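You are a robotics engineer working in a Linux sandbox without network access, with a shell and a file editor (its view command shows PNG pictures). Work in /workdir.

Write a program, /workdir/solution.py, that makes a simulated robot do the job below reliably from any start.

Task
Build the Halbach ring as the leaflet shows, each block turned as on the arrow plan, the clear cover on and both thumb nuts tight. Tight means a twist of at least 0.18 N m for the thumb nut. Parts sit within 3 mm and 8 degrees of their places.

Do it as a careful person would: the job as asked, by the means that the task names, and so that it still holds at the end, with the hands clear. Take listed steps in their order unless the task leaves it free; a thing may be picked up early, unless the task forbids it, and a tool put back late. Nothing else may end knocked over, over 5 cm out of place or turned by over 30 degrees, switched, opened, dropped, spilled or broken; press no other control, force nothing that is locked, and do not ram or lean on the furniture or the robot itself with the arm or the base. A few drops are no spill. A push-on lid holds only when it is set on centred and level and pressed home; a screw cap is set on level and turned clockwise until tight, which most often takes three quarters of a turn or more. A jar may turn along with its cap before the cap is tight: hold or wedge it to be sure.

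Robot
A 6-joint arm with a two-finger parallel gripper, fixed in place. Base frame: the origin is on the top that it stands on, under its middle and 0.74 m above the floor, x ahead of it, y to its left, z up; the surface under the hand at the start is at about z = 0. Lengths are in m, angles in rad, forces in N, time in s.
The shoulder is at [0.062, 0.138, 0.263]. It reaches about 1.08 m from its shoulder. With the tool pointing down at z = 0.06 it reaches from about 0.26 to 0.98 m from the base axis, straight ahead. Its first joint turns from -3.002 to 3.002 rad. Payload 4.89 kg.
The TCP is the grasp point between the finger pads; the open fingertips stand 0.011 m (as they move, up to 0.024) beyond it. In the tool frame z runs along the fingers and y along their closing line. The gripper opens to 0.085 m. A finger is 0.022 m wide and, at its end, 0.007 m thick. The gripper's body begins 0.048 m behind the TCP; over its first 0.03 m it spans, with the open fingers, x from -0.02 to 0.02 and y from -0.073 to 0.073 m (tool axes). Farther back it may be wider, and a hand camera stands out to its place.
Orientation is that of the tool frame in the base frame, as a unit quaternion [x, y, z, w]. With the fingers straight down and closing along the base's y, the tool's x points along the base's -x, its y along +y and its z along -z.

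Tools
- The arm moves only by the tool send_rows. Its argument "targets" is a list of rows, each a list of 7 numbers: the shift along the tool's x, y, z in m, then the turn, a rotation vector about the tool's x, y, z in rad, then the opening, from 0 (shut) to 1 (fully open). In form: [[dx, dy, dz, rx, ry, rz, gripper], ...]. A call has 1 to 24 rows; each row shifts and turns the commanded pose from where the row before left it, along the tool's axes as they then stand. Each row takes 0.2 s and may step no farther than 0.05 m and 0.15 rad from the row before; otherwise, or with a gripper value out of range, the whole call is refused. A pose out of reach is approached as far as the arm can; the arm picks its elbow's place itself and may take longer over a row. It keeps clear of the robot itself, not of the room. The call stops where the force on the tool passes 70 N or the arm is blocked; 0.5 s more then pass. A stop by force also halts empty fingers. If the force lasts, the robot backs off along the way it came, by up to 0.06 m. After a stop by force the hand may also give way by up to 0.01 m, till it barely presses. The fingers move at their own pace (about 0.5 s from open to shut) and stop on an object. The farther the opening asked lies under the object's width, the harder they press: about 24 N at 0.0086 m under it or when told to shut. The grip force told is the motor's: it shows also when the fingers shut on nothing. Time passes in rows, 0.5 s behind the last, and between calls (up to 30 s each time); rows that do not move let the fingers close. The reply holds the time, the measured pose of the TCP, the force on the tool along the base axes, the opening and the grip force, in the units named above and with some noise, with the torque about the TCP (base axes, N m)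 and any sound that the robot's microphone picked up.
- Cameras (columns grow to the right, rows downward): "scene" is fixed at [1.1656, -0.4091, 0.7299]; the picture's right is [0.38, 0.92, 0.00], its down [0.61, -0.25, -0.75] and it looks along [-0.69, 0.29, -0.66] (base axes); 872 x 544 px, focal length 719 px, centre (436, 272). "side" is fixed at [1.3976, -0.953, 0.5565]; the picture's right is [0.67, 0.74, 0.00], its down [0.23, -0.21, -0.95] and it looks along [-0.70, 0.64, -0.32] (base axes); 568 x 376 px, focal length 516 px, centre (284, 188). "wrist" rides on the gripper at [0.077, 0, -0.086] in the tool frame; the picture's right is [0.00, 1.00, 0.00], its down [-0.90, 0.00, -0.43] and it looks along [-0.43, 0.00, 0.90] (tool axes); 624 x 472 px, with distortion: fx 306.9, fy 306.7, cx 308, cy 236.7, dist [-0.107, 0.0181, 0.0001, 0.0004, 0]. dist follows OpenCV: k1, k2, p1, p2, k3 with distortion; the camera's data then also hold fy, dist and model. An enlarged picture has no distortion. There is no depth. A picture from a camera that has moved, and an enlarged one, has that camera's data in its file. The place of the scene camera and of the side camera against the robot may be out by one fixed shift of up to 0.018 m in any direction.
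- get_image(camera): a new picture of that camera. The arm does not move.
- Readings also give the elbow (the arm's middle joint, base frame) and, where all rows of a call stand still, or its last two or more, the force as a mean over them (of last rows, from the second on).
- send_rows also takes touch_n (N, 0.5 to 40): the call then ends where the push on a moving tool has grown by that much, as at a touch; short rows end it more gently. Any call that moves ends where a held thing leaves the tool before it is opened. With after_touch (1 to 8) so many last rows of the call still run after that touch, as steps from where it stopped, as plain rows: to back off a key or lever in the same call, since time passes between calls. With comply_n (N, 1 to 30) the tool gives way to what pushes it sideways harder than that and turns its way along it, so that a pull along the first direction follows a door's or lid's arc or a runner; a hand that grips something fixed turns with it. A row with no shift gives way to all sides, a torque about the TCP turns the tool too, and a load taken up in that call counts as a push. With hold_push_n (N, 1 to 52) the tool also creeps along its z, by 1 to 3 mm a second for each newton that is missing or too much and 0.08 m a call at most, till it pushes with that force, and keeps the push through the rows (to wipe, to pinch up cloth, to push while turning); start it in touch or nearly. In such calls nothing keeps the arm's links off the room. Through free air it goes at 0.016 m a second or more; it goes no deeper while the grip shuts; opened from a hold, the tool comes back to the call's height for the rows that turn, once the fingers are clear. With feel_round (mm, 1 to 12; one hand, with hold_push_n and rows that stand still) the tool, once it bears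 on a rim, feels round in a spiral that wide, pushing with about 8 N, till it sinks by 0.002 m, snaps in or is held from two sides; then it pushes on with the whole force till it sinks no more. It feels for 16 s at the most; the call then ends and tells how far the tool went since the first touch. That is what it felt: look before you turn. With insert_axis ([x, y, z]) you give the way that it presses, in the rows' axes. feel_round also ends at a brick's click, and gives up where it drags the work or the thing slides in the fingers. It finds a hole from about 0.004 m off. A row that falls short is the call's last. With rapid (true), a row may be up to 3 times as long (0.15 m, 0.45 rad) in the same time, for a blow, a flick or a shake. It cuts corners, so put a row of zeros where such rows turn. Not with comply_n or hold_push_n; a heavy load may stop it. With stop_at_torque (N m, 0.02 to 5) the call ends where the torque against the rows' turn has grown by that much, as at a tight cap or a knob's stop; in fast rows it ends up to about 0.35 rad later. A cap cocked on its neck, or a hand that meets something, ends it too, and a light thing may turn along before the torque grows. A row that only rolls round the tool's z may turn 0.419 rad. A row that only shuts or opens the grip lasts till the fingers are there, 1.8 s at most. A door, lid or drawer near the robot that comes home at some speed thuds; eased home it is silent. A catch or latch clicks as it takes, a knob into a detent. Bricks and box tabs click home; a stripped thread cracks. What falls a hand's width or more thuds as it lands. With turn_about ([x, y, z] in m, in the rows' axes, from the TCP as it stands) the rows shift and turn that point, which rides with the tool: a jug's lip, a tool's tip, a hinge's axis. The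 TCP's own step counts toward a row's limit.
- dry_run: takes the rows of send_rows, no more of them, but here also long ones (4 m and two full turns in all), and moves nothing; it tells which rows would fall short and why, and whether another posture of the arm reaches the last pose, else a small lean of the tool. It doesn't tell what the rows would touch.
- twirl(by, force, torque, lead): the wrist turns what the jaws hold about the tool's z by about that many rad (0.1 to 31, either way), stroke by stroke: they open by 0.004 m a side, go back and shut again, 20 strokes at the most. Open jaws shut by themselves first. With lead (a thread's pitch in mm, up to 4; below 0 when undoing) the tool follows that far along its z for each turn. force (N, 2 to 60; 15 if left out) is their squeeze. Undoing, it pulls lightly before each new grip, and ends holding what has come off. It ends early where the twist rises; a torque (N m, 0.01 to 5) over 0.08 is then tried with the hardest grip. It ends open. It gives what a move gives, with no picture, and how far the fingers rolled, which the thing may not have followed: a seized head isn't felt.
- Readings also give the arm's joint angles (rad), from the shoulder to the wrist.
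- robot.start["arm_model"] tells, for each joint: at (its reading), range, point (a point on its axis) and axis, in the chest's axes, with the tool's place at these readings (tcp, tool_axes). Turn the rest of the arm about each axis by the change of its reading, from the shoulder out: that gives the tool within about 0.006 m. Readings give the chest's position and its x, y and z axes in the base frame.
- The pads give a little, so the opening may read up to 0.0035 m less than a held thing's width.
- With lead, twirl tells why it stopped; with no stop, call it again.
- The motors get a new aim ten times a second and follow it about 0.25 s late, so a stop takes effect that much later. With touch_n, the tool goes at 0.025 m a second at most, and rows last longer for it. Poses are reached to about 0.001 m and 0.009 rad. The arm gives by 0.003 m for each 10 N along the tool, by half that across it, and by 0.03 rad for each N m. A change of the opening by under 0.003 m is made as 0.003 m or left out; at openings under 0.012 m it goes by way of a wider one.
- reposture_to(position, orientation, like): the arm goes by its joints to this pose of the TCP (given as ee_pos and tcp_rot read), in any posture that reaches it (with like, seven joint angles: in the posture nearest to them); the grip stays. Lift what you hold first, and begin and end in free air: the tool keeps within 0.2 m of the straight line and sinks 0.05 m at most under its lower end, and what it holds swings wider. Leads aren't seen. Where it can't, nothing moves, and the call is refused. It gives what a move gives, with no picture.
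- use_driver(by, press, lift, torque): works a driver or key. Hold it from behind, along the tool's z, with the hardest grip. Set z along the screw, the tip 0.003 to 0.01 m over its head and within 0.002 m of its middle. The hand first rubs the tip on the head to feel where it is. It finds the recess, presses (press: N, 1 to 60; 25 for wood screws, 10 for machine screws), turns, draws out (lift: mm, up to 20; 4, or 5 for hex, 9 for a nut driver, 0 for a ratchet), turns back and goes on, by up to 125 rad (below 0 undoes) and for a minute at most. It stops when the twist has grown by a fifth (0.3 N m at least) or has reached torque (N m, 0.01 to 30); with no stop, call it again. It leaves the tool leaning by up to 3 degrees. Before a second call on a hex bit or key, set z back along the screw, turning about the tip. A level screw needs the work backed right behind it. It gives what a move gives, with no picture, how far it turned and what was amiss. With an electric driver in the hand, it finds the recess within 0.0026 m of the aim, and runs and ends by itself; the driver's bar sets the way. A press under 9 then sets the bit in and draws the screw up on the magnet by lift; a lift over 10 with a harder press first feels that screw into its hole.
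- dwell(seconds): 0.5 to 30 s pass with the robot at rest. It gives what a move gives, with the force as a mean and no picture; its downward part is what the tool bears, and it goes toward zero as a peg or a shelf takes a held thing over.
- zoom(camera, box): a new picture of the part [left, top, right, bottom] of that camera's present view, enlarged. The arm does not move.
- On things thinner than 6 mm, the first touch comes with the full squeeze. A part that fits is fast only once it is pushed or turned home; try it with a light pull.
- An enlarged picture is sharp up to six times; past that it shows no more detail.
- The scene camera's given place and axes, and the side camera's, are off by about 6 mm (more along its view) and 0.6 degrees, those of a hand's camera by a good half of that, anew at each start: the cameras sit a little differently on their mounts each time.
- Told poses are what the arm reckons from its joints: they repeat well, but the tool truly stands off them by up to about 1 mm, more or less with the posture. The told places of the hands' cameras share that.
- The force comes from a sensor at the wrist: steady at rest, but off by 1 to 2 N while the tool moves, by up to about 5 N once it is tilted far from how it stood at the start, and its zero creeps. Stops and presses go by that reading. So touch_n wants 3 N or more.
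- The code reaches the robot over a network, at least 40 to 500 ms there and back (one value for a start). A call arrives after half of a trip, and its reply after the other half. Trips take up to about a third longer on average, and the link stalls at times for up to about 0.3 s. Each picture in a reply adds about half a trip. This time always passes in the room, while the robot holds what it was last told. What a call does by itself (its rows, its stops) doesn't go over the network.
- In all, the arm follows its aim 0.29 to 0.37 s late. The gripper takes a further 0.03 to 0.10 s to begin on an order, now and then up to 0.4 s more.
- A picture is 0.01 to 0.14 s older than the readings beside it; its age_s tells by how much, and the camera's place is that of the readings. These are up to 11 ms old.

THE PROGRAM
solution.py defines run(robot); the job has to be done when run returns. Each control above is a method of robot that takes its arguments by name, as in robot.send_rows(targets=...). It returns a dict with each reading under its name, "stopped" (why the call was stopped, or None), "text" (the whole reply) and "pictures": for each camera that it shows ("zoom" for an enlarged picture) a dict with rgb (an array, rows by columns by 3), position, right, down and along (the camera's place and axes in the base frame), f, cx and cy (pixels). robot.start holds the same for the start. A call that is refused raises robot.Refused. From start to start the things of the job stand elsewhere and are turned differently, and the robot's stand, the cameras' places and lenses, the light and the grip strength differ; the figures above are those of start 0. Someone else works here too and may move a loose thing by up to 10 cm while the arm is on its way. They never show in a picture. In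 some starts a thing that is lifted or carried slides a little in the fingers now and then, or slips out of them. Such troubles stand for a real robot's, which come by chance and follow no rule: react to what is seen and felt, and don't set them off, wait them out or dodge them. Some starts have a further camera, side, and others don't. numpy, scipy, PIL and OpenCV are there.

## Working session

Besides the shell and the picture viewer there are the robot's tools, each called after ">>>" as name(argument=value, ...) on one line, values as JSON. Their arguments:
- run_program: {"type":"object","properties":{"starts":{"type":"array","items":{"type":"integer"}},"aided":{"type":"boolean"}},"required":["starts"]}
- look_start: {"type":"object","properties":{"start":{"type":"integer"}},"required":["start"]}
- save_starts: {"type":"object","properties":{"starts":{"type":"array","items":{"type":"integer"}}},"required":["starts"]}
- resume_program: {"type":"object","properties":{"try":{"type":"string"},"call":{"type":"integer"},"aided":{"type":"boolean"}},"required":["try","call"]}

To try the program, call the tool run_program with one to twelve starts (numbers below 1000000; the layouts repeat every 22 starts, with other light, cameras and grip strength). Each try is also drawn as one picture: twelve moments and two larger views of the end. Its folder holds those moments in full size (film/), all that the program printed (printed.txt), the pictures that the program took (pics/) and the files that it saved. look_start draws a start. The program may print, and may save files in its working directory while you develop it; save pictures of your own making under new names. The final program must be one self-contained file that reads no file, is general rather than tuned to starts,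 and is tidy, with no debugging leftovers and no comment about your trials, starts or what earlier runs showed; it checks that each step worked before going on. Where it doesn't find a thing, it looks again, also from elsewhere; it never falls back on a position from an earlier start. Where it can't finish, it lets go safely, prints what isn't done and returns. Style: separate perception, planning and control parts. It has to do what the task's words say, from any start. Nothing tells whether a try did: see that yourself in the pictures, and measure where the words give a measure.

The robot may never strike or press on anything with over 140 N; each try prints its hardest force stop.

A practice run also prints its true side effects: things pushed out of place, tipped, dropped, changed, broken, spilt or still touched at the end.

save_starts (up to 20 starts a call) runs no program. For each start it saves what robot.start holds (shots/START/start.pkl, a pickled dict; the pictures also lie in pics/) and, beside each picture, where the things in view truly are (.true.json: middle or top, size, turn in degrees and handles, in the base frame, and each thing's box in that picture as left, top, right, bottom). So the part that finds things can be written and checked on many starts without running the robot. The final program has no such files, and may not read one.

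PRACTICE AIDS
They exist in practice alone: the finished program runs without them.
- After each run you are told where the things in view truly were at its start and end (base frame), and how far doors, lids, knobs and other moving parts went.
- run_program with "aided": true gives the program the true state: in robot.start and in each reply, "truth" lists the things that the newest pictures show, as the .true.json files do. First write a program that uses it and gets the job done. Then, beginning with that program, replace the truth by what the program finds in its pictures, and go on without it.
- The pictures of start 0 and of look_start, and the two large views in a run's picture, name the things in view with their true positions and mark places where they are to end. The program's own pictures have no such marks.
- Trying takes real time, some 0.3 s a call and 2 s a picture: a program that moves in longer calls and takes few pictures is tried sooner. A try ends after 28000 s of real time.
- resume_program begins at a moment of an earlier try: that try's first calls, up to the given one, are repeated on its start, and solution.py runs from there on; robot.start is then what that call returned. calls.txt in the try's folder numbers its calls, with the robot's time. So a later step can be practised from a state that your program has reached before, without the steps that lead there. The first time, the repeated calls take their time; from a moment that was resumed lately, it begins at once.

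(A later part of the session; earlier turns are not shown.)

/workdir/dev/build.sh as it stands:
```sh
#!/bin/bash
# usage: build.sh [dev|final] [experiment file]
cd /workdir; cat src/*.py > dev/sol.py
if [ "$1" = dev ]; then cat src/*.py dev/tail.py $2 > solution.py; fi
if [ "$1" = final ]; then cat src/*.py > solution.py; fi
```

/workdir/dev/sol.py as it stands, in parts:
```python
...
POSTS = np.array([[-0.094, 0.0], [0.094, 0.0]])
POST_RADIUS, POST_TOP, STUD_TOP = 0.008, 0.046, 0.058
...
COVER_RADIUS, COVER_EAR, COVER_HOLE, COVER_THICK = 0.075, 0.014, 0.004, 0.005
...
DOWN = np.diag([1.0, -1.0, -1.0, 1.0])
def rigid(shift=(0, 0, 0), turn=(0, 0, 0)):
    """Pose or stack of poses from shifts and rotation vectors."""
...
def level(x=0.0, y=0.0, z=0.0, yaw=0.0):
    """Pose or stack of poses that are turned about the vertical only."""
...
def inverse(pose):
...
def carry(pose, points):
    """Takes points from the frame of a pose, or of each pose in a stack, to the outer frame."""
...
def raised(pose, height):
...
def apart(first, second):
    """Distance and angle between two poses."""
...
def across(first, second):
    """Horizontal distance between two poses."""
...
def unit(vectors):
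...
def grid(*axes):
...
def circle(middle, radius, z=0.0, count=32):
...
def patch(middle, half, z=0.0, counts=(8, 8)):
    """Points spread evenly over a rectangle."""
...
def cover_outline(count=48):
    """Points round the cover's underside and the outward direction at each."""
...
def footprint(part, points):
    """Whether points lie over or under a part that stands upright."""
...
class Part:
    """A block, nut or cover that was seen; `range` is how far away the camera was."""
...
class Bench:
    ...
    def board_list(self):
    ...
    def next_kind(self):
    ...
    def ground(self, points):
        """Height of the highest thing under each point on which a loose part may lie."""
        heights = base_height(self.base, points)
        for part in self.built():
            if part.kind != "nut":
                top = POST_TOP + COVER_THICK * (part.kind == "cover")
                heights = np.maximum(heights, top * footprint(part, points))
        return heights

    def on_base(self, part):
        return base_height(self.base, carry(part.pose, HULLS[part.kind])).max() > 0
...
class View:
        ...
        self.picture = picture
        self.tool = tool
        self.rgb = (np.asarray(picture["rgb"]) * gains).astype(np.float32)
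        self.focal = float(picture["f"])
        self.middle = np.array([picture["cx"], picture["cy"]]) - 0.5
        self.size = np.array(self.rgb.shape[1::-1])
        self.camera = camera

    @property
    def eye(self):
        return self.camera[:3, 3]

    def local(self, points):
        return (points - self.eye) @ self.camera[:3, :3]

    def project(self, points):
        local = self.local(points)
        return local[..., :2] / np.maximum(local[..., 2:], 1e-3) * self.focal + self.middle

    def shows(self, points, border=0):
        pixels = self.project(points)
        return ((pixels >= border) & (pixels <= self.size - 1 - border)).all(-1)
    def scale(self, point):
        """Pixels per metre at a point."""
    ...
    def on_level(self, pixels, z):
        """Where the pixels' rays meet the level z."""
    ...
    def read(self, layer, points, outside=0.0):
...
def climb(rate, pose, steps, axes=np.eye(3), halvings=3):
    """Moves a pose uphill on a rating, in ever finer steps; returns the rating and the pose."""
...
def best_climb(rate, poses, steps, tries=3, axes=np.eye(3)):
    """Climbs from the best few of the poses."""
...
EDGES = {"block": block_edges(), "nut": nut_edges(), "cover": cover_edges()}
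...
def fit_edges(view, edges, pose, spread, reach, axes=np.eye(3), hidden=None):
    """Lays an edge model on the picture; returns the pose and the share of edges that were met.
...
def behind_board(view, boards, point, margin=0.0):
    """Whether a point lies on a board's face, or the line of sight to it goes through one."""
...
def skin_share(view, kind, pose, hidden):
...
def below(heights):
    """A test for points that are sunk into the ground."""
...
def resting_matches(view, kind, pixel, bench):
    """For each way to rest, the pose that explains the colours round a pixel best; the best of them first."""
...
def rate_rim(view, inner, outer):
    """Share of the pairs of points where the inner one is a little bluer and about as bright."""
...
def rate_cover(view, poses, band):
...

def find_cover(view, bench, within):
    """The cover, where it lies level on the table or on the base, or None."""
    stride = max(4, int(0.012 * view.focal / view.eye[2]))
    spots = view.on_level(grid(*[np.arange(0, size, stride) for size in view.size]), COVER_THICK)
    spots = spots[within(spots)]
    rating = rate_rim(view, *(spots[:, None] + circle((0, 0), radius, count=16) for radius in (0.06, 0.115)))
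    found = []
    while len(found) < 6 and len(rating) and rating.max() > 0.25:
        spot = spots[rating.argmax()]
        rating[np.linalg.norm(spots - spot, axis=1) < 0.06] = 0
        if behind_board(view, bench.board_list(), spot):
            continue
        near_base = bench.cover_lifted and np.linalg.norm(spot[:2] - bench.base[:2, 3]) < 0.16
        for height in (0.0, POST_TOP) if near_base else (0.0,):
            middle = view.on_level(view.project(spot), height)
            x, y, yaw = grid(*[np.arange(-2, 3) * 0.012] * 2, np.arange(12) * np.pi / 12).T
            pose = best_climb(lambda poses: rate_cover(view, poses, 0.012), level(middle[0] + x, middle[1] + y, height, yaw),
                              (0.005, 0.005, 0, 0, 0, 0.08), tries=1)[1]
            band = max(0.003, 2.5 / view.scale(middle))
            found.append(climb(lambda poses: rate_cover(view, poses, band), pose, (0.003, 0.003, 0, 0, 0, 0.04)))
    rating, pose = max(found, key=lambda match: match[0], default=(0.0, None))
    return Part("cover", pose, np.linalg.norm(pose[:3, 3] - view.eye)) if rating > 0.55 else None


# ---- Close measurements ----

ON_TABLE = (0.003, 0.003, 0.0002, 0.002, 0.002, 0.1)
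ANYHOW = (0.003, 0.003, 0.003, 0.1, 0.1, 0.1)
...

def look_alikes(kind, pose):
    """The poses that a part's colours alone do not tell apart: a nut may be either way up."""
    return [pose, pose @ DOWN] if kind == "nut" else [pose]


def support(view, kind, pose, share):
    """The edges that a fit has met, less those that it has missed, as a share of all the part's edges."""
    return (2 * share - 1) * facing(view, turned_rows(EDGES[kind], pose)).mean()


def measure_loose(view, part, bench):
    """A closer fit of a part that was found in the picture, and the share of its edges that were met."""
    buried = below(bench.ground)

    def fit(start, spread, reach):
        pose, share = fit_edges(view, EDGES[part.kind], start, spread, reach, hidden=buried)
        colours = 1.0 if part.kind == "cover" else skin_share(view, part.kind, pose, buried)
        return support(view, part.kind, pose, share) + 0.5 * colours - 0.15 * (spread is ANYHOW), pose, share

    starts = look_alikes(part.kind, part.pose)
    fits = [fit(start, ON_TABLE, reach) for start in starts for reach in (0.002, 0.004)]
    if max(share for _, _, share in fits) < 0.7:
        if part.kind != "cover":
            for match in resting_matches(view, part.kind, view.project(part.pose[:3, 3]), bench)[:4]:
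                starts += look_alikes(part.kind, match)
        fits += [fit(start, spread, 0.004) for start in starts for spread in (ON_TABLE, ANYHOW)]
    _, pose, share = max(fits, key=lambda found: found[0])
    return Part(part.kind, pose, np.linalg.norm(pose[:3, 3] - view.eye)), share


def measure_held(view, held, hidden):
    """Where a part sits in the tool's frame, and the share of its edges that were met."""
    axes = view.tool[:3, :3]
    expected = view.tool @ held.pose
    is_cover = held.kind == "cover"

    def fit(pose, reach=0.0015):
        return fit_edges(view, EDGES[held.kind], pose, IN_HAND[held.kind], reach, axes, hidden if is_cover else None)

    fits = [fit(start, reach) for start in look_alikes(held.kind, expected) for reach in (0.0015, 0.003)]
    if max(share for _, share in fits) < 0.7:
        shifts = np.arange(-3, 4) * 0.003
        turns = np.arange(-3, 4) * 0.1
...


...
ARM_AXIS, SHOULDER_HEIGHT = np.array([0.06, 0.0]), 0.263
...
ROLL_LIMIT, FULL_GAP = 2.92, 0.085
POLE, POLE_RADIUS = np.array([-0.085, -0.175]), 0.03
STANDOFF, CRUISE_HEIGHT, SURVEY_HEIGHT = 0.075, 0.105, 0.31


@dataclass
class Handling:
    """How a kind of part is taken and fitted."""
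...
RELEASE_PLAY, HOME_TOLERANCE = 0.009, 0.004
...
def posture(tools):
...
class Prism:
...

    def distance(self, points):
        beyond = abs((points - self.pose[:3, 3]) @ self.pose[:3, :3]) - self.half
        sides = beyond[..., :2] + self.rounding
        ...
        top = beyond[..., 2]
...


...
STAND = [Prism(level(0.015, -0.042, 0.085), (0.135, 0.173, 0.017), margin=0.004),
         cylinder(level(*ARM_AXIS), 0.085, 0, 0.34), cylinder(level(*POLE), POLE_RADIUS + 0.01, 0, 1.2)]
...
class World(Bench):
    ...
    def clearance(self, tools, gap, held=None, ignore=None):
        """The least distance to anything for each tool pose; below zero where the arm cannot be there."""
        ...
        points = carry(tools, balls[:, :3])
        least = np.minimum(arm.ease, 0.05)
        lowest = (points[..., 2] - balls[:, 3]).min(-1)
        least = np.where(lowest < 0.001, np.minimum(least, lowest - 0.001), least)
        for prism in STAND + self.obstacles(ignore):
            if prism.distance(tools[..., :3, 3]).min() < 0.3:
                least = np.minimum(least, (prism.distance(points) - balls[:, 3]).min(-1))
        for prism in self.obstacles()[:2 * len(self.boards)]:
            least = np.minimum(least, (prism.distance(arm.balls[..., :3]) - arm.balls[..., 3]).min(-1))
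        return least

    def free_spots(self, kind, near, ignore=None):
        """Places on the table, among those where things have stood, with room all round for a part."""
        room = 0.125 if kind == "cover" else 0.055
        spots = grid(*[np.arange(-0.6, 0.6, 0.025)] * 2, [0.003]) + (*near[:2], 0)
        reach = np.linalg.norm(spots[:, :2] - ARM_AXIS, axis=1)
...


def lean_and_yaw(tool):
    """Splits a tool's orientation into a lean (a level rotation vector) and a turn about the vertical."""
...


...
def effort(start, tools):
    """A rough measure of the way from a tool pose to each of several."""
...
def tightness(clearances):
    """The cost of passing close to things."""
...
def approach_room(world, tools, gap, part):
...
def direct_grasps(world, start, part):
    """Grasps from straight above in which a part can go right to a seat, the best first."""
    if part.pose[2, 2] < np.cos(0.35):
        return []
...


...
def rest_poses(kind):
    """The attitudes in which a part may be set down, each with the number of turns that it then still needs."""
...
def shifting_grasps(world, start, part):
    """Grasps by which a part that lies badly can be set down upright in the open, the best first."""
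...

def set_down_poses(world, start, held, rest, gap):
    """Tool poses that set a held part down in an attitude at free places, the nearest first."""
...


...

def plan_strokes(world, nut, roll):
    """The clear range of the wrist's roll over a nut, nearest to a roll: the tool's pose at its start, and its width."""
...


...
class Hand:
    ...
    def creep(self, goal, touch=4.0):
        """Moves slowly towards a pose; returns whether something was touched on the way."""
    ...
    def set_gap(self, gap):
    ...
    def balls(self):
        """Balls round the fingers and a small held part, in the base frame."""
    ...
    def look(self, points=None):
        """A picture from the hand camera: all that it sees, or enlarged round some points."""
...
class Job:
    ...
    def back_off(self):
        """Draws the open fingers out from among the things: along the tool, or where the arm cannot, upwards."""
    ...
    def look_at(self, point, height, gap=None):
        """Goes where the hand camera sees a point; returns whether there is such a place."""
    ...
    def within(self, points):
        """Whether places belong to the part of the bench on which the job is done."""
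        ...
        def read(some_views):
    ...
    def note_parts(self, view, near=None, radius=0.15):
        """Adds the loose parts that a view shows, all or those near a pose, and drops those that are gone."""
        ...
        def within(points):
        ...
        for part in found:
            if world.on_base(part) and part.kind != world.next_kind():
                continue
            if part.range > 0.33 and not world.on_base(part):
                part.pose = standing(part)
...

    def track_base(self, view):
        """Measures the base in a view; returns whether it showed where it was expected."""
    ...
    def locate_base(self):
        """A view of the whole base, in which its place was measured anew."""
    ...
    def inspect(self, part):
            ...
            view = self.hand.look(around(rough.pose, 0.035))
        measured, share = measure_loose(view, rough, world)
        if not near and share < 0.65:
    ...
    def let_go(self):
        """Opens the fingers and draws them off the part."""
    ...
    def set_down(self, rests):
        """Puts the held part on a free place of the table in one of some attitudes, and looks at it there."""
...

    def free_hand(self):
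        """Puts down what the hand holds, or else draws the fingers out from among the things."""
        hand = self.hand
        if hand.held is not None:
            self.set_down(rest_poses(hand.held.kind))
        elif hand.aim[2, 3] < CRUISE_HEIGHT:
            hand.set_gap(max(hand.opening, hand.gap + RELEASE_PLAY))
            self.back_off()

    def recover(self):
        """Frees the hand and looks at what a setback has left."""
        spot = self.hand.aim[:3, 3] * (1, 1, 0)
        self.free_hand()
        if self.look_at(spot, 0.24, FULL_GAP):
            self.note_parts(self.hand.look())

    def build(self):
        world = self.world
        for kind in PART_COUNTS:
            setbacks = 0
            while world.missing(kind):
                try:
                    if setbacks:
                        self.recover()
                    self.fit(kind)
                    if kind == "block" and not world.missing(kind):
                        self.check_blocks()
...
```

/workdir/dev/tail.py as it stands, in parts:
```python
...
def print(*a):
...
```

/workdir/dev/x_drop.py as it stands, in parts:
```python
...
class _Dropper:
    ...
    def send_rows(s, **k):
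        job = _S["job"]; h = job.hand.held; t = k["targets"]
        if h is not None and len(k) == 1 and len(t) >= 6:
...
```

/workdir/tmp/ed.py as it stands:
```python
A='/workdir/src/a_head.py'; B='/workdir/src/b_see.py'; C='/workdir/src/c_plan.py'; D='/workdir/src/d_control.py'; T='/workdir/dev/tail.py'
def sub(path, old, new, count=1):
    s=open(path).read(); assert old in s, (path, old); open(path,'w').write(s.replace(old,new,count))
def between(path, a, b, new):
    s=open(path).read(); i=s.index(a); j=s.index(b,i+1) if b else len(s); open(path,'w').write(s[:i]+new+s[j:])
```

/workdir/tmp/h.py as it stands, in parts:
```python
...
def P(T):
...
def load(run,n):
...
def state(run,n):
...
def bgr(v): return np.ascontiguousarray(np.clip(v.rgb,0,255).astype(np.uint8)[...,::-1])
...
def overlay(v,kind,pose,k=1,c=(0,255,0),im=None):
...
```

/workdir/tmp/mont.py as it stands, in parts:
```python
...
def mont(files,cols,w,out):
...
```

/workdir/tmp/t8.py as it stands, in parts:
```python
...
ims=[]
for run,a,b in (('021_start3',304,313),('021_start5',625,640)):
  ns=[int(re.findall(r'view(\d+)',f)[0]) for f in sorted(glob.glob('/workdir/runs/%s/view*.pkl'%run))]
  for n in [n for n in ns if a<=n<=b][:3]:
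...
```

```bash
cd /workdir/tmp && cat > e5.py <<'E'
from ed import *
sub(C,'''    def distance(self, points):
        beyond''','''    @property
    def top(self):
        return self.pose[2, 3] + abs(self.pose[2, :3]) @ self.half

    def distance(self, points):
        beyond''')
between(C,'        least = np.minimum(arm.ease, 0.05)','    def free_spots','''        lowest = (points[..., 2] - balls[:, 3]).min(-1)
        arm_lowest = (arm.balls[..., 2] - arm.balls[..., 3]).min(-1)
        least = np.minimum(np.minimum(arm.ease, arm_lowest - 0.01), np.where(lowest < 0.001, lowest - 0.001, 0.05))
        obstacles = self.obstacles(ignore)
        for prism in STAND + obstacles:
            if prism.distance(tools[..., :3, 3]).min() < 0.3:
                least = np.minimum(least, (prism.distance(points) - balls[:, 3]).min(-1))
        for prism in obstacles:
            if prism.top > arm_lowest.min() - 0.03:
                least = np.minimum(least, (prism.distance(arm.balls[..., :3]) - arm.balls[..., 3]).min(-1) - 0.005)
        return least

''')
between(B,'def look_alikes','def support','''def either_way_up(kind, pose):
    """A pose, and for a block or nut also the one that differs from it in small features only."""
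    return [pose] if kind == "cover" else [pose, pose @ DOWN]


''')
between(B,'def measure_loose','def measure_held','''def measure_loose(view, part, earlier, bench):
    """A closer fit of a part that was found in the picture, and the share of its edges that were met.

    Where the picture does not tell which way up the part is, the earlier pose decides.
    """
    buried = below(bench.ground)

    def fit(start, spread, reach):
        pose, share = fit_edges(view, EDGES[part.kind], start, spread, reach, hidden=buried)
        colours = 1.0 if part.kind == "cover" else skin_share(view, part.kind, pose, buried)
        leaning = 0.04 * (pose[:3, 2] @ earlier[:3, 2] > 0.8) - 0.15 * (spread is ANYHOW)
        return support(view, part.kind, pose, share) + 0.5 * colours + leaning, pose, share

    starts = either_way_up(part.kind, part.pose) + [earlier]
    fits = [fit(start, ON_TABLE, reach) for start in starts for reach in (0.002, 0.004)]
    if max(share for _, _, share in fits) < 0.7:
        if part.kind != "cover":
            for match in resting_matches(view, part.kind, view.project(part.pose[:3, 3]), bench)[:4]:
                starts += either_way_up(part.kind, match)
        fits += [fit(start, spread, 0.004) for start in starts for spread in (ON_TABLE, ANYHOW)]
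    _, pose, share = max(fits, key=lambda found: found[0])
    return Part(part.kind, pose, np.linalg.norm(pose[:3, 3] - view.eye)), share


''')
s=open(B).read().replace('look_alikes','either_way_up'); open(B,'w').write(s)
sub(D,'measure_loose(view, rough, world)','measure_loose(view, rough, part.pose, world)')
E
python3 e5.py; ../dev/build.sh; cat > t9.py <<'E'
from h import *
import sol,re
w,h=state('021_start0',376)
aim=h['aim']
for p in ([801.8,-22.1,70.4],[832.5,-36.6,62.6],[824.1,-34.7,57.2],[853.3,-51.2,23.2]):
    t=aim.copy(); t[:3,3]=np.array(p)/1000; print(p,w.clearance(t,.04,ignore=w.loose[0]), (posture(t).balls[:,2]-posture(t).balls[:,3]).min())
for run,a,b in (('021_start6',176,202),('021_start5',226,300),('021_start5',330,346)):
  ns=[int(l.split()[0]) for l in open('/workdir/runs/%s/log.txt'%run) if 'measure_loose' in l]
  for n in [n for n in ns if a<=n<=b]:
    v=load(run,n); w,h=state(run,n-1)
    part=min((q for q in w.loose if q.kind=='block'),key=lambda q:np.linalg.norm(v.project(q.pose[:3,3])-v.size/2))
    o=[]
    for st in either_way_up('block',part.pose):
        p,s=fit_edges(v,EDGES['block'],st,ON_TABLE,.003,hidden=below(w.ground))
        o.append('z%s see%.2f sh%.2f su%.2f sk%.3f'%(p[:3,2].round(1),unit(v.eye-p[:3,3]-.016*p[:3,2])@p[:3,2],s,support(v,'block',p,s),skin_share(v,'block',p,below(w.ground))))
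    print(run[-6:],n,*o,sep=' | ')
E
python3 t9.py
```

```text
[801.8, -22.1, 70.4] 0.014296350119814196 0.0902486001376337
[832.5, -36.6, 62.6] 0.022500759202690176 0.08218878502457322
[824.1, -34.7, 57.2] 0.013913810606413123 0.07680798810264297
[853.3, -51.2, 23.2] -0.015464016550036323 0.042535983449963684
start6 | 177 | z[-0.  0. -1.] see-0.93 sh0.89 su0.22 sk1.000 | z[-0. -0.  1.] see0.91 sh0.69 su0.16 sk0.872
start6 | 181 | z[0. 0. 1.] see0.34 sh0.51 su0.01 sk0.963 | z[ 0. -0. -1.] see-0.47 sh0.68 su0.10 sk1.000
start6 | 185 | z[-0.  0. -1.] see-0.92 sh0.93 su0.24 sk1.000 | z[-0. -0.  1.] see0.89 sh0.71 su0.18 sk0.877
start6 | 189 | z[0. 0. 1.] see0.34 sh0.46 su-0.03 sk0.894 | z[ 0. -0. -1.] see-0.47 sh0.54 su0.02 sk0.957
start6 | 193 | z[-0. -0. -1.] see-0.92 sh0.89 su0.22 sk1.000 | z[-0. -0.  1.] see0.89 sh0.70 su0.17 sk0.878
start6 | 197 | z[0. 0. 1.] see0.34 sh0.54 su0.03 sk0.963 | z[ 0. -0. -1.] see-0.47 sh0.77 su0.15 sk1.000
start6 | 201 | z[ 0. -0. -1.] see-0.93 sh0.96 su0.27 sk1.000 | z[-0.  0.  1.] see0.91 sh0.74 su0.20 sk0.872
start5 | 228 | z[-1.   0.3  0. ] see-0.07 sh0.80 su0.17 sk1.000 | z[ 1.  -0.3 -0. ] see-0.08 sh0.80 su0.17 sk1.000
start5 | 232 | z[ 1.  -0.3 -0. ] see-0.91 sh0.79 su0.16 sk1.000 | z[-1.   0.3  0. ] see0.88 sh0.61 su0.09 sk0.856
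start5 | 236 | z[-1.   0.3 -0. ] see-0.07 sh0.82 su0.18 sk1.000 | z[ 1.  -0.3  0. ] see-0.09 sh0.82 su0.18 sk1.000
start5 | 240 | z[ 1.  -0.3  0. ] see-0.91 sh0.70 su0.11 sk1.000 | z[-1.   0.3  0. ] see0.88 sh0.61 su0.09 sk0.846
start5 | 244 | z[ 1.  -0.3 -0. ] see-0.09 sh0.84 su0.19 sk1.000 | z[-1.   0.3  0. ] see-0.08 sh0.84 su0.19 sk1.000
start5 | 259 | z[0.9 0.5 0. ] see-0.07 sh0.79 su0.16 sk1.000 | z[-0.9 -0.5 -0. ] see-0.09 sh0.79 su0.16 sk1.000
start5 | 274 | z[ 0.5  0.9 -0. ] see-0.06 sh0.88 su0.21 sk1.000 | z[-0.5 -0.9  0. ] see-0.10 sh0.88 su0.21 sk1.000
start5 | 278 | z[-0.5 -0.9 -0. ] see-0.39 sh0.91 su0.23 sk0.961 | z[0.5 0.9 0. ] see0.25 sh0.64 su0.12 sk0.938
start5 | 282 | z[-0.5 -0.9 -0. ] see-0.09 sh0.82 su0.18 sk1.000 | z[0.5 0.9 0. ] see-0.07 sh0.82 su0.18 sk1.000
start5 | 297 | z[0.9 0.5 0. ] see-0.07 sh0.75 su0.14 sk1.000 | z[-0.9 -0.5 -0. ] see-0.09 sh0.75 su0.14 sk1.000
start5 | 331 | z[0.5 0.9 0. ] see-0.07 sh0.80 su0.17 sk1.000 | z[-0.5 -0.9 -0. ] see-0.08 sh0.80 su0.17 sk1.000
start5 | 335 | z[-0.5 -0.9 -0. ] see-0.39 sh0.93 su0.24 sk0.958 | z[0.5 0.9 0. ] see0.24 sh0.64 su0.12 sk0.940
start5 | 339 | z[0.5 0.9 0. ] see-0.06 sh0.80 su0.17 sk1.000 | z[-0.5 -0.9 -0. ] see-0.10 sh0.80 su0.17 sk1.000
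start5 | 343 | z[-0.5 -0.9  0. ] see-0.39 sh0.89 su0.22 sk0.962 | z[ 0.5  0.9 -0. ] see0.25 sh0.62 su0.10 sk0.940
```

```bash
cd /workdir/tmp && cat > e6.py <<'E'
from ed import *
sub(C,"(prism.distance(arm.balls[..., :3]) - arm.balls[..., 3]).min(-1) - 0.005)","(prism.distance(arm.balls[..., :3]) - arm.balls[..., 3]).min(-1) - 0.01)")
sub(A,'''                heights = np.maximum(heights, top * footprint(part, points))
''','''                heights = np.maximum(heights, top * footprint(part, points))
        for post in carry(self.base, np.c_[POSTS, (0, 0)]):
            heights = np.maximum(heights, STUD_TOP * (np.linalg.norm((points - post)[..., :2], axis=-1) < POST_RADIUS))
''')
between(B,'def find_cover','# ---- Close','''def covers_on_table(view, bench, within):
    """Level poses on the table in which the cover's outline encloses a bluer patch."""
    stride = max(4, int(0.012 * view.focal / view.eye[2]))
    spots = view.on_level(grid(*[np.arange(0, size, stride) for size in view.size]), COVER_THICK)
    spots = spots[within(spots)]
    rating = rate_rim(view, *(spots[:, None] + circle((0, 0), radius, count=16) for radius in (0.06, 0.115)))
    for _ in range(8):
        if len(rating) == 0 or rating.max() < 0.25:
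            return
        spot = spots[rating.argmax()]
        rating[np.linalg.norm(spots - spot, axis=1) < 0.06] = 0
        if not behind_board(view, bench.board_list(), spot):
            x, y, yaw = grid(*[np.arange(-2, 3) * 0.012] * 2, np.arange(12) * np.pi / 12).T
            pose = best_climb(lambda poses: rate_cover(view, poses, 0.012), level(spot[0] + x, spot[1] + y, 0, yaw),
                              (0.005, 0.005, 0, 0, 0, 0.08), tries=1)[1]
            band = max(0.003, 2.5 / view.scale(spot))
            yield climb(lambda poses: rate_cover(view, poses, band), pose, (0.003, 0.003, 0, 0, 0, 0.04))


def settled_covers(bench):
    """The poses in which the cover can come to rest on the base or leaning on it."""
    x, y, yaw = grid(*[np.arange(-14, 15) * 0.015] * 2, np.arange(12) * np.pi / 12).T
    inner = patch((0, 0), (0.108, 0.072), counts=(18, 12))
    underside = np.r_[cover_outline(24)[0], inner[footprint(Part("cover", np.eye(4)), inner)]]
    heights = bench.ground(carry(bench.base @ level(x, y, 0, yaw), underside)).astype(np.float32)
    slopes = grid(*[np.arange(-6, 7) * 0.08] * 2)
    lifts = np.array([(heights - rise).max(1) for rise in (slopes @ underside[:, :2].T).astype(np.float32)])
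    lean = np.cross(Z, np.c_[-slopes[lifts.argmin(0)], np.zeros(len(x))])
    return (bench.base @ level(x, y, lifts.min(0), yaw) @ rigid(turn=lean))[heights.max(1) > 0]


def covers_on_base(view, bench):
    """The best few of the cover's resting poses at the base, each fitted freely to the picture."""
    poses = settled_covers(bench)
    rating = rate_cover(view, poses, 0.009)
    for _ in range(6):
        pose = poses[rating.argmax()]
        if rating.max() < 0.25:
            return
        rating[(across(poses, pose) < 0.025) & (abs(poses[:, :3, 0] @ pose[:3, 0]) > 0.9)] = 0
        for band, step in ((0.007, 0.006), (0.0035, 0.003)):
            pose = climb(lambda poses: rate_cover(view, poses, band), pose, step * np.array([1, 1, 1, 10, 10, 10]), halvings=2)[1]
        for reach in (0.006, 0.003):
            pose, share = fit_edges(view, EDGES["cover"], pose, (0.01, 0.01, 0.01, 0.1, 0.1, 0.1), reach)
        yield (share + rate_cover(view, pose, 0.003)) / 2, pose


def find_cover(view, bench, within):
    """The cover, where it lies on the table or, once it has been lifted, on the base; else None."""
    found = [match for match in covers_on_table(view, bench, within) if not bench.on_base(Part("cover", match[1]))]
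    if bench.cover_lifted and view.shows(bench.base[:3, 3]):
        found += covers_on_base(view, bench)
    rating, pose = max(found, key=lambda match: match[0], default=(0.0, None))
    return Part("cover", pose, np.linalg.norm(pose[:3, 3] - view.eye)) if rating > 0.55 else None


''')
E
python3 e6.py; ../dev/build.sh; cat > t10.py <<'E'
from h import *
import sol,re
ims=[]
for run,a,b,k in (('021_start3',304,360,9),('021_start5',625,700,9)):
  ns=[int(re.findall(r'view(\d+)',f)[0]) for f in sorted(glob.glob('/workdir/runs/%s/view*.pkl'%run))]
  for n in [n for n in ns if a<=n<=b][:k]:
    v=load(run,n); w,h=state(run,n-1); t=time.time()
    r=sorted(covers_on_base(v,w),key=lambda m:-m[0]); t=time.time()-t
    tb=max(covers_on_table(v,w,lambda p:np.linalg.norm(p[...,:2]-w.base[:2,3],axis=-1)<.7),key=lambda m:m[0],default=(0,None))
    print(run[-6:],n,'%.1fs'%t,['%.2f'%m[0] for m in r],P(r[0][1]) if r else '','table %.2f'%tb[0], tb[1] is not None and w.on_base(Part('cover',tb[1])))
    im=overlay(v,'cover',r[0][1]) if r else bgr(v); cv2.putText(im,str(n),(3,24),0,.7,(0,0,255),2); ims.append(im)
mont(ims,6,312,'o.png')
E
python3 t10.py
```

```text
start3 307 3.3s ['0.77', '0.77', '0.77', '0.76', '0.39', '0.33'] [360.4 116.9 23.5 y127.9 t19.3] table 0.52 True
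start3 312 3.2s ['0.77', '0.77', '0.77', '0.36', '0.36', '0.33'] [360.8 117.3 23.5 y127.8 t19.4] table 0.56 True
start3 315 3.1s ['0.87', '0.87', '0.87', '0.87', '0.33', '0.31'] [361.2 116.4 24.9 y127.5 t19.4] table 0.62 True
start3 324 3.4s ['0.86', '0.86', '0.86', '0.86', '0.42', '0.29'] [361.4 117.2 24.4 y-52.5 t19.3] table 0.68 True
start3 327 2.9s ['0.81', '0.81', '0.81', '0.25', '0.22', '0.21'] [361.4 116.6 24.7 y127.6 t19.5] table 0.63 True
start3 336 3.2s ['0.86', '0.86', '0.48', '0.42', '0.34', '0.28'] [361.2 117.0 24.6 y127.7 t19.4] table 0.66 True
start3 340 3.2s ['0.77', '0.76', '0.56', '0.42', '0.41', '0.28'] [360.8 117.1 23.4 y127.8 t19.5] table 0.50 True
start3 344 1.8s []  table 0.33 False
start3 350 3.0s ['0.84', '0.84', '0.84', '0.47', '0.38', '0.31'] [361.1 117.9 24.7 y127.6 t19.5] table 0.73 True
start5 628 3.3s ['0.90', '0.90', '0.89', '0.37', '0.36', '0.35'] [357.3 -229.5 29.2 y156.7 t23.1] table 0.48 True
start5 631 2.8s ['0.85', '0.85', '0.34', '0.28', '0.24', '0.21'] [357.4 -229.4 29.2 y156.7 t22.8] table 0.38 True
start5 641 2.7s ['0.78', '0.77', '0.75', '0.75', '0.42', '0.21'] [357.6 -238.5 23.8 y154.5 t17.4] table 0.58 True
start5 644 3.1s ['0.88', '0.87', '0.67', '0.28', '0.25', '0.23'] [361.0 -239.4 22.9 y157.3 t17.9] table 0.55 True
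start5 654 3.1s ['0.86', '0.75', '0.45', '0.29', '0.27', '0.23'] [364.6 -244.1 15.9 y153.3 t11.6] table 0.64 True
start5 659 3.4s ['0.94', '0.93', '0.78', '0.46', '0.33', '0.30'] [365.6 -244.0 15.8 y153.1 t11.8] table 0.93 True
start5 662 2.7s ['0.85', '0.74', '0.73', '0.35', '0.31', '0.28'] [364.3 -244.6 16.1 y153.2 t11.4] table 0.71 True
start5 665 3.1s ['0.85', '0.85', '0.41', '0.36', '0.30', '0.28'] [364.3 -243.3 14.0 y153.6 t11.6] table 0.65 True
start5 668 3.1s ['0.90', '0.90', '0.90', '0.33', '0.29', '0.25'] [364.8 -244.2 15.8 y153.2 t11.7] table 0.52 True
```

```bash
cd /workdir/tmp && cat > e7.py <<'E'
from ed import *
sub(B,'''    found = [match for match in covers_on_table(view, bench, within) if not bench.on_base(Part("cover", match[1]))]
    if bench.cover_lifted and view.shows(bench.base[:3, 3]):
        found += covers_on_base(view, bench)
''','''    found = list(covers_on_table(view, bench, within))
    if bench.cover_lifted and view.shows(bench.base[:3, 3]):
        found = [match for match in found if not bench.on_base(Part("cover", match[1]))] + list(covers_on_base(view, bench))
''')
sub(C,'''    """Grasps from straight above in which a part can go right to a seat, the best first."""
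    if part.pose[2, 2] < np.cos(0.35):''','''    """Grasps along a part's own axis in which it can go right to a seat, the best first."""
    if part.pose[2, 2] < np.cos(0.7):''')
sub(C,'''        obstacles = self.obstacles(ignore)
''','''        if held is not None and held.kind == "nut":
            least = np.minimum(least, across(tools @ held.pose, self.base) - HUB_KEEP_OUT)
        obstacles = self.obstacles(ignore)
''')
sub(C,'''STANDOFF, CRUISE_HEIGHT, SURVEY_HEIGHT = 0.075, 0.105, 0.31
''','''STANDOFF, CRUISE_HEIGHT, SURVEY_HEIGHT = 0.075, 0.105, 0.31

# A nut is not carried over the cover's open hub, from where it could not be fetched back.
HUB_KEEP_OUT = 0.045
''')
between(C,'    def free_spots','def lean_and_yaw','''    def free_spots(self, kind, near, roomy):
        """Free places on the table, among those where things have stood; near a point, or roomy and easy to reach."""
        room = 0.125 if kind == "cover" else 0.055
        spots = grid(*[np.arange(-0.6, 0.6, 0.025)] * 2, [0.003]) + (*near[:2], 0)
        reach = np.linalg.norm(spots[:, :2] - ARM_AXIS, axis=1)
        tools = level(*spots.T) @ DOWN
        usable = (reach > 0.34) & (Delaunay(self.known_ground).find_simplex(spots[:, :2]) >= 0)
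        usable[usable] = posture(tools[usable] @ level(yaw=-posture(tools[usable]).roll)).ease > 0.04
        spots, reach = spots[usable], reach[usable]
        space = np.min([prism.distance(spots) for prism in self.obstacles()], axis=0)
        cost = np.linalg.norm(spots - near, axis=1) + 6 * np.maximum(room + 0.02 - space, 0)
        cost += roomy * (2 * abs(reach - 0.5) + 3 * np.maximum(0.15 - space, 0))
        return [spots[index, :2] for index in np.argsort(cost) if space[index] > room - 0.012]


''')
between(C,'def set_down_poses','def plan_strokes','''def set_down_poses(world, start, held, rest, gap, roomy):
    """Tool poses that set a held part down in an attitude at free places, the handiest first."""
    for spot in world.free_spots(held.kind, (start @ held.pose)[:3, 3], roomy)[:160:4]:
        tools = level(*spot, 0, np.arange(24) * np.pi / 12) @ rest @ inverse(held.pose)
        room = np.min([approach_room(world, tools, gap, None), world.clearance(raised(tools, STANDOFF), gap, held),
                       world.clearance(raised(tools, 0.003), gap, held)], axis=0)
        usable = np.flatnonzero((room > 0.004) & (posture(tools).ease > 0.04))
        yield from tools[usable[np.argsort((effort(start, tools) + tightness(room))[usable])][::5]]


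def plan_set_downs(world, start, held, rests, gap):
    """Tool poses that set a held part down; first those after which the next grasp takes it further."""
    for rest, turns_left in rests:
        if (rest @ inverse(held.pose))[2, 2] > -0.5:
            continue
        poorer = []
        for tool in itertools.islice(set_down_poses(world, start, held, rest, gap, turns_left > 0), 24):
            grasps = (shifting_grasps if turns_left else direct_grasps)(world, tool, Part(held.kind, tool @ held.pose))
            if any(grasp.turns_left < max(turns_left, 1) for grasp in grasps):
                yield tool
            else:
                poorer.append(tool)
        yield from poorer


''')
sub(D,'''            if world.on_base(part) and part.kind != world.next_kind():
                continue
''','''            built_in = any(old.kind == part.kind and apart(old.pose, part.pose)[0] < 0.016 for old in known)
            if built_in or world.on_base(part) and part.kind != world.next_kind():
                continue
''')
between(D,'    def free_hand','    def build','''    def free_hand(self):
        """Puts down what the hand holds, if need be right below it, or else draws the fingers out."""
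        hand = self.hand
        if hand.held is None:
            if hand.aim[2, 3] < CRUISE_HEIGHT:
                hand.set_gap(max(hand.opening, hand.gap + RELEASE_PLAY))
                self.back_off()
            return
        try:
            self.set_down(rest_poses(hand.held.kind))
        except Trouble:
            if hand.held is not None:
                hand.creep(raised(hand.aim, -hand.aim[2, 3]), touch=3.0)
                self.let_go()

    def recover(self):
        """Frees the hand and looks at what a setback has left, where it happened and on the base."""
        spot = self.hand.aim[:3, 3] * (1, 1, 0)
        self.free_hand()
        views = [self.hand.look()] if self.look_at(spot, 0.24, FULL_GAP) else []
        if not views or not self.track_base(views[0]):
            views.append(self.locate_base())
        for view in views:
            self.note_parts(view)

''')
E
python3 e7.py; ../dev/build.sh; python3 -c "
from h import *
w,h=state('021_start0',376); p=w.loose[0]
t=time.time(); g=shifting_grasps(w,h['aim'],p); print(time.time()-t,[(P(x.tool),x.turns_left) for x in g[:4]])
g=g[0]; w.loose=[]; held=Part('nut',inverse(g.tool)@p.pose)
t=time.time(); print([P(x) for x in itertools.islice(plan_set_downs(w,g.tool,held,[(g.rest,g.turns_left)],.035),3)],time.time()-t)
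"; cd ..; dev/build.sh dev dev/x_drop.py
```

```text
2.100637912750244 [('[865.3 -72.0 23.2 y90.0 t128.4]', 1), ('[858.4 -70.1 23.2 y59.9 t128.4]', 1), ('[853.3 -65.1 23.2 y29.9 t128.4]', 1), ('[865.3 -58.1 25.8 y-30.0 t180.0]', 2)]
['[757.7 -45.0 26.8 y120.0 t141.5]', '[754.5 -68.9 26.8 y-135.0 t141.5]', '[729.5 -22.4 26.8 y135.0 t141.5]'] 1.5840137004852295
```

```bash
cd /workdir; sed -i 's/^        job = _S\["job"\]; h = job.hand.held; t = k\["targets"\]/&\n        if _S["n"] > 1100: raise robot_cut/' dev/x_drop.py; sed -i 's/raise robot_cut/raise s.Refused("too many calls")/' dev/x_drop.py; dev/build.sh dev dev/x_drop.py; grep -n "too many" solution.py
```

```text
2272:        if _S["n"] > 1100: raise s.Refused("too many calls")
```

>>> run_program(starts=[0,3,5,6,9,11], aided=true)

```text
start 0: the program ran to its end; ended at 594 s after 456 calls; force stops 0; side effects: none; picture: runs/022_start0/film.png
truly, at the start (base frame, m): ring base middle [0.508, -0.068, 0.029], turned -2.0 degrees; arrow block middle [0.268, -0.042, 0.016], turned 6.0 degrees; arrow block middle [0.343, -0.048, 0.016], turned 134.0 degrees; arrow block middle [0.587, -0.218, 0.016], turned 119.0 degrees; arrow block middle [0.153, -0.29, 0.016], turned 95.0 degrees; arrow block middle [0.208, -0.176, 0.016], turned -148.0 degrees; arrow block middle [0.357, -0.246, 0.016], turned 81.0 degrees; arrow block middle [0.334, 0.022, 0.016], turned -94.0 degrees; arrow block middle [0.359, -0.127, 0.016], turned 66.0 degrees; clear cover middle [0.73, -0.045, 0.014], turned 90.0 degrees; thumb nut middle [0.844, -0.018, 0.008], turned 150.0 degrees; thumb nut middle [0.595, -0.277, 0.008], turned -162.0 degrees; leaflet middle [0.684, 0.199, 0.133], turned -5.0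 degrees; arrow plan middle [0.276, 0.2, 0.133], turned 0.0 degrees
truly, at the end (base frame, m): ring base middle [0.507, -0.067, 0.029], turned -2.0 degrees; arrow block middle [0.564, -0.06, 0.03], turned 178.0 degrees; arrow block middle [0.452, -0.055, 0.03], turned 178.0 degrees; arrow block middle [0.545, -0.098, 0.03], turned 87.0 degrees; arrow block middle [0.549, -0.019, 0.03], turned -92.0 degrees; arrow block middle [0.511, -0.001, 0.03], turned -3.0 degrees; arrow block middle [0.506, -0.114, 0.03], turned -2.0 degrees; arrow block middle [0.466, -0.095, 0.03], turned -92.0 degrees; arrow block middle [0.47, -0.017, 0.03], turned 88.0 degrees; clear cover middle [0.508, -0.058, 0.06], turned 178.0 degrees; thumb nut middle [0.602, -0.061, 0.059], turned 121.0 degrees; thumb nut middle [0.414, -0.053, 0.059], turned 21.0 degrees; leaflet middle [0.684, 0.199, 0.133], turned -5.0 degrees; arrow plan middle [0.276, 0.2, 0.133], turned 0.0 degrees
3x the block slipped out of the fingers. | 1x the fingers closed to 0.008 m, which is not the block's width. | 1x the nut slipped out of the fingers. | 1x The ring is built and both nuts are tight.
JUDGE blocks ok 8/8 worst [1.7 1. ] cover [1.2] nuts [(1.0, 0.059), (0.9, 0.059)]

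start 3: the program ran to its end; ended at 632 s after 503 calls; force stops 0; side effects: none; picture: runs/022_start3/film.png
truly, at the start (base frame, m): ring base middle [0.436, 0.228, 0.029], turned 117.0 degrees; arrow block middle [0.707, 0.205, 0.016], turned -26.0 degrees; arrow block middle [0.581, 0.319, 0.016], turned -23.0 degrees; arrow block middle [0.671, 0.282, 0.016], turned -15.0 degrees; arrow block middle [0.537, 0.539, 0.016], turned -97.0 degrees; arrow block middle [0.71, 0.348, 0.016], turned 119.0 degrees; arrow block middle [0.613, 0.054, 0.016], turned 99.0 degrees; arrow block middle [0.758, 0.188, 0.016], turned 95.0 degrees; arrow block middle [0.789, 0.421, 0.016], turned -124.0 degrees; clear cover middle [0.337, -0.078, 0.014], turned -45.0 degrees; thumb nut middle [0.29, -0.212, 0.008], turned 109.0 degrees; thumb nut middle [0.237, 0.086, 0.008], turned 89.0 degrees; arrow plan middle [0.831, 0.068, 0.133], turned -139.0 degrees; leaflet middle [0.55, -0.244, 0.133], turned -133.0 degrees
truly, at the end (base frame, m): ring base middle [0.436, 0.228, 0.029], turned 117.0 degrees; arrow block middle [0.41, 0.171, 0.03], turned -153.0 degrees; arrow block middle [0.453, 0.174, 0.03], turned -63.0 degrees; arrow block middle [0.373, 0.241, 0.03], turned 27.0 degrees; arrow block middle [0.402, 0.274, 0.03], turned -62.0 degrees; arrow block middle [0.444, 0.277, 0.03], turned -153.0 degrees; arrow block middle [0.477, 0.249, 0.03], turned 117.0 degrees; arrow block middle [0.377, 0.198, 0.03], turned 118.0 degrees; arrow block middle [0.48, 0.206, 0.03], turned 27.0 degrees; clear cover middle [0.427, 0.224, 0.06], turned -63.0 degrees; thumb nut middle [0.384, 0.307, 0.059], turned -139.0 degrees; thumb nut middle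 [0.469, 0.14, 0.059], turned 168.0 degrees; arrow plan middle [0.831, 0.068, 0.133], turned -139.0 degrees; leaflet middle [0.55, -0.244, 0.133], turned -133.0 degrees
7x the block slipped out of the fingers. | 1x the nut slipped out of the fingers. | 1x The ring is built and both nuts are tight.
JUDGE blocks ok 8/8 worst [0.9 1. ] cover [0.5] nuts [(0.5, 0.059), (0.8, 0.059)]

start 5: the program ran to its end; ended at 1494 s after 1105 calls; force stops 0; side effects: none; picture: runs/022_start5/film.png
truly, at the start (base frame, m): ring base middle [0.477, -0.149, 0.029], turned 15.0 degrees; arrow block middle [0.671, -0.292, 0.016], turned -180.0 degrees; arrow block middle [0.741, -0.142, 0.016], turned -108.0 degrees; arrow block middle [0.68, -0.159, 0.016], turned 39.0 degrees; arrow block middle [0.431, -0.382, 0.016], turned -58.0 degrees; arrow block middle [0.64, -0.36, 0.016], turned 133.0 degrees; arrow block middle [0.482, -0.308, 0.016], turned -37.0 degrees; arrow block middle [0.693, -0.217, 0.016], turned -1.0 degrees; arrow block middle [0.848, -0.375, 0.016], turned -94.0 degrees; clear cover middle [0.183, -0.299, 0.014], turned -86.0 degrees; thumb nut middle [0.264, -0.115, 0.008], turned 145.0 degrees; thumb nut middle [0.331, -0.332, 0.008], turned 27.0 degrees; leaflet middle [0.221, -0.555, 0.133], turned 177.0 degrees
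truly, at the end (base frame, m): ring base middle [0.477, -0.149, 0.029], turned 15.0 degrees; arrow block middle [0.528, -0.124, 0.03], turned -165.0 degrees; arrow block middle [0.502, -0.091, 0.03], turned -75.0 degrees; arrow block middle [0.459, -0.085, 0.03], turned 15.0 degrees; arrow block middle [0.42, -0.155, 0.03], turned -165.0 degrees; arrow block middle [0.522, -0.167, 0.03], turned 106.0 degrees; arrow block middle [0.489, -0.193, 0.03], turned 15.0 degrees; arrow block middle [0.446, -0.188, 0.03], turned -75.0 degrees; arrow block middle [0.425, -0.112, 0.03], turned 105.0 degrees; clear cover middle [0.474, -0.139, 0.06], turned 16.0 degrees; thumb nut middle [0.565, -0.114, 0.059], turned -156.0 degrees
3x the block slipped out of the fingers. | 2x the cover slipped out of the fingers. | 3x the nut slipped out of the fingers. | 8x no loose nut was found. | 1x Giving up: too many calls. | 1x The hand could not be withdrawn: too many calls. | 1x Not done: 1 nut(s) still to be fitted.
JUDGE blocks ok 8/8 worst [1.2 1. ] cover [0.5] nuts [(1.0, 0.059), (408.3, 0.013)]

start 6: the program ran to its end; ended at 624 s after 492 calls; force stops 0; side effects: none; picture: runs/022_start6/film.png
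truly, at the start (base frame, m): ring base middle [0.457, -0.291, 0.029], turned 82.0 degrees; arrow block middle [0.615, -0.315, 0.016], turned -96.0 degrees; arrow block middle [0.681, -0.191, 0.016], turned -78.0 degrees; arrow block middle [0.751, -0.222, 0.016], turned 156.0 degrees; arrow block middle [0.82, -0.382, 0.016], turned -96.0 degrees; arrow block middle [0.448, -0.105, 0.016], turned -171.0 degrees; arrow block middle [0.661, -0.357, 0.016], turned -71.0 degrees; arrow block middle [0.607, -0.15, 0.016], turned -77.0 degrees; arrow block middle [0.625, -0.071, 0.016], turned -53.0 degrees; clear cover middle [0.217, -0.256, 0.014], turned -92.0 degrees; thumb nut middle [0.394, -0.076, 0.008], turned -161.0 degrees; thumb nut middle [0.08, -0.398, 0.008], turned 128.0 degrees; arrow plan middle [0.736, -0.539, 0.133], turned -177.0 degrees; leaflet middle [0.244, -0.547, 0.133], turned 179.0 degrees
truly, at the end (base frame, m): ring base middle [0.457, -0.291, 0.029], turned 82.0 degrees; arrow block middle [0.454, -0.234, 0.03], turned -98.0 degrees; arrow block middle [0.44, -0.344, 0.03], turned -98.0 degrees; arrow block middle [0.502, -0.297, 0.03], turned 82.0 degrees; arrow block middle [0.391, -0.282, 0.03], turned 82.0 degrees; arrow block middle [0.403, -0.324, 0.03], turned 172.0 degrees; arrow block middle [0.492, -0.255, 0.03], turned 172.0 degrees; arrow block middle [0.48, -0.334, 0.03], turned -8.0 degrees; arrow block middle [0.413, -0.245, 0.03], turned -7.0 degrees; clear cover middle [0.447, -0.289, 0.06], turned -97.0 degrees; thumb nut middle [0.46, -0.196, 0.059], turned -149.0 degrees; thumb nut middle [0.435, -0.382, 0.059], turned -137.0 degrees; leaflet middle [0.244, -0.547, 0.133], turned 179.0 degrees; arrow plan middle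 [0.736, -0.539, 0.133], turned -177.0 degrees
6x the block slipped out of the fingers. | 1x The ring is built and both nuts are tight.
JUDGE blocks ok 8/8 worst [1.3 1. ] cover [0.6] nuts [(0.6, 0.059), (1.2, 0.059)]

start 9: the program ran to its end; ended at 722 s after 550 calls; force stops 0; side effects: none; picture: runs/022_start9/film.png
truly, at the start (base frame, m): ring base middle [0.488, 0.092, 0.029], turned -136.0 degrees; arrow block middle [0.671, 0.144, 0.016], turned -86.0 degrees; arrow block middle [0.632, 0.255, 0.016], turned 104.0 degrees; arrow block middle [0.672, 0.291, 0.016], turned 102.0 degrees; arrow block middle [0.714, 0.268, 0.016], turned -70.0 degrees; arrow block middle [0.466, 0.283, 0.016], turned 86.0 degrees; arrow block middle [0.537, 0.254, 0.016], turned -19.0 degrees; arrow block middle [0.416, 0.229, 0.016], turned 106.0 degrees; arrow block middle [0.578, 0.399, 0.016], turned -124.0 degrees; clear cover middle [0.344, -0.085, 0.014], turned -44.0 degrees; thumb nut middle [0.174, -0.139, 0.008], turned 176.0 degrees; thumb nut middle [0.253, -0.163, 0.008], turned 129.0 degrees; leaflet middle [0.506, -0.268, 0.133], turned -135.0 degrees; arrow plan middle [0.85, 0.074, 0.133], turned -137.0 degrees
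truly, at the end (base frame, m): ring base middle [0.488, 0.092, 0.029], turned -136.0 degrees; arrow block middle [0.533, 0.045, 0.03], turned -136.0 degrees; arrow block middle [0.495, 0.141, 0.03], turned 133.0 degrees; arrow block middle [0.535, 0.123, 0.03], turned 44.0 degrees; arrow block middle [0.455, 0.125, 0.03], turned -136.0 degrees; arrow block middle [0.439, 0.086, 0.03], turned -46.0 degrees; arrow block middle [0.55, 0.084, 0.03], turned -46.0 degrees; arrow block middle [0.494, 0.029, 0.03], turned 134.0 degrees; arrow block middle [0.454, 0.046, 0.03], turned 44.0 degrees; clear cover middle [0.495, 0.085, 0.06], turned 44.0 degrees; thumb nut middle [0.427, 0.02, 0.059], turned -64.0 degrees; thumb nut middle [0.562, 0.15, 0.059], turned -135.0 degrees; leaflet middle [0.506, -0.268, 0.133], turned -135.0 degrees
4x the block slipped out of the fingers. | 1x the fingers closed to 0.010 m, which is not the block's width. | 1x the cover slipped out of the fingers. | 2x the nut slipped out of the fingers. | 1x The ring is built and both nuts are tight.
JUDGE blocks ok 8/8 worst [1. 1.] cover [0.2] nuts [(0.6, 0.059), (0.6, 0.059)]

start 11: the program ran to its end; ended at 854 s after 552 calls; force stops 0; side effects: none; picture: runs/022_start11/film.png
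truly, at the start (base frame, m): ring base middle [0.524, 0.135, 0.029], turned -133.0 degrees; arrow block middle [0.695, 0.24, 0.016], turned -55.0 degrees; arrow block middle [0.497, 0.48, 0.016], turned -101.0 degrees; arrow block middle [0.586, 0.371, 0.016], turned -114.0 degrees; arrow block middle [0.578, 0.303, 0.016], turned 121.0 degrees; arrow block middle [0.722, 0.289, 0.016], turned -17.0 degrees; arrow block middle [0.657, 0.364, 0.016], turned 128.0 degrees; arrow block middle [0.687, 0.451, 0.016], turned -19.0 degrees; arrow block middle [0.49, 0.332, 0.016], turned -1.0 degrees; clear cover middle [0.331, -0.033, 0.014], turned -29.0 degrees; thumb nut middle [0.342, 0.198, 0.008], turned -5.0 degrees; thumb nut middle [0.21, -0.148, 0.008], turned 127.0 degrees
truly, at the end (base frame, m): ring base middle [0.523, 0.135, 0.029], turned -133.0 degrees; arrow block middle [0.49, 0.166, 0.03], turned -134.0 degrees; arrow block middle [0.492, 0.087, 0.03], turned 46.0 degrees; arrow block middle [0.571, 0.089, 0.03], turned -134.0 degrees; arrow block middle [0.529, 0.184, 0.03], turned 136.0 degrees; arrow block middle [0.587, 0.129, 0.03], turned -43.0 degrees; arrow block middle [0.532, 0.072, 0.03], turned 137.0 degrees; arrow block middle [0.57, 0.168, 0.03], turned 46.0 degrees; arrow block middle [0.474, 0.126, 0.03], turned -44.0 degrees; clear cover middle [0.53, 0.128, 0.06], turned 46.0 degrees; thumb nut middle [0.595, 0.196, 0.059], turned 38.0 degrees; thumb nut middle [0.466, 0.059, 0.059], turned 82.0 degrees; leaflet middle [0.574, -0.224, 0.133], turned -138.0 degrees
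3x the block slipped out of the fingers. | 1x the cover slipped out of the fingers. | 3x the nut slipped out of the fingers. | 1x The ring is built and both nuts are tight.
JUDGE blocks ok 8/8 worst [1.9 1. ] cover [0.4] nuts [(1.1, 0.059), (0.5, 0.059)]
```

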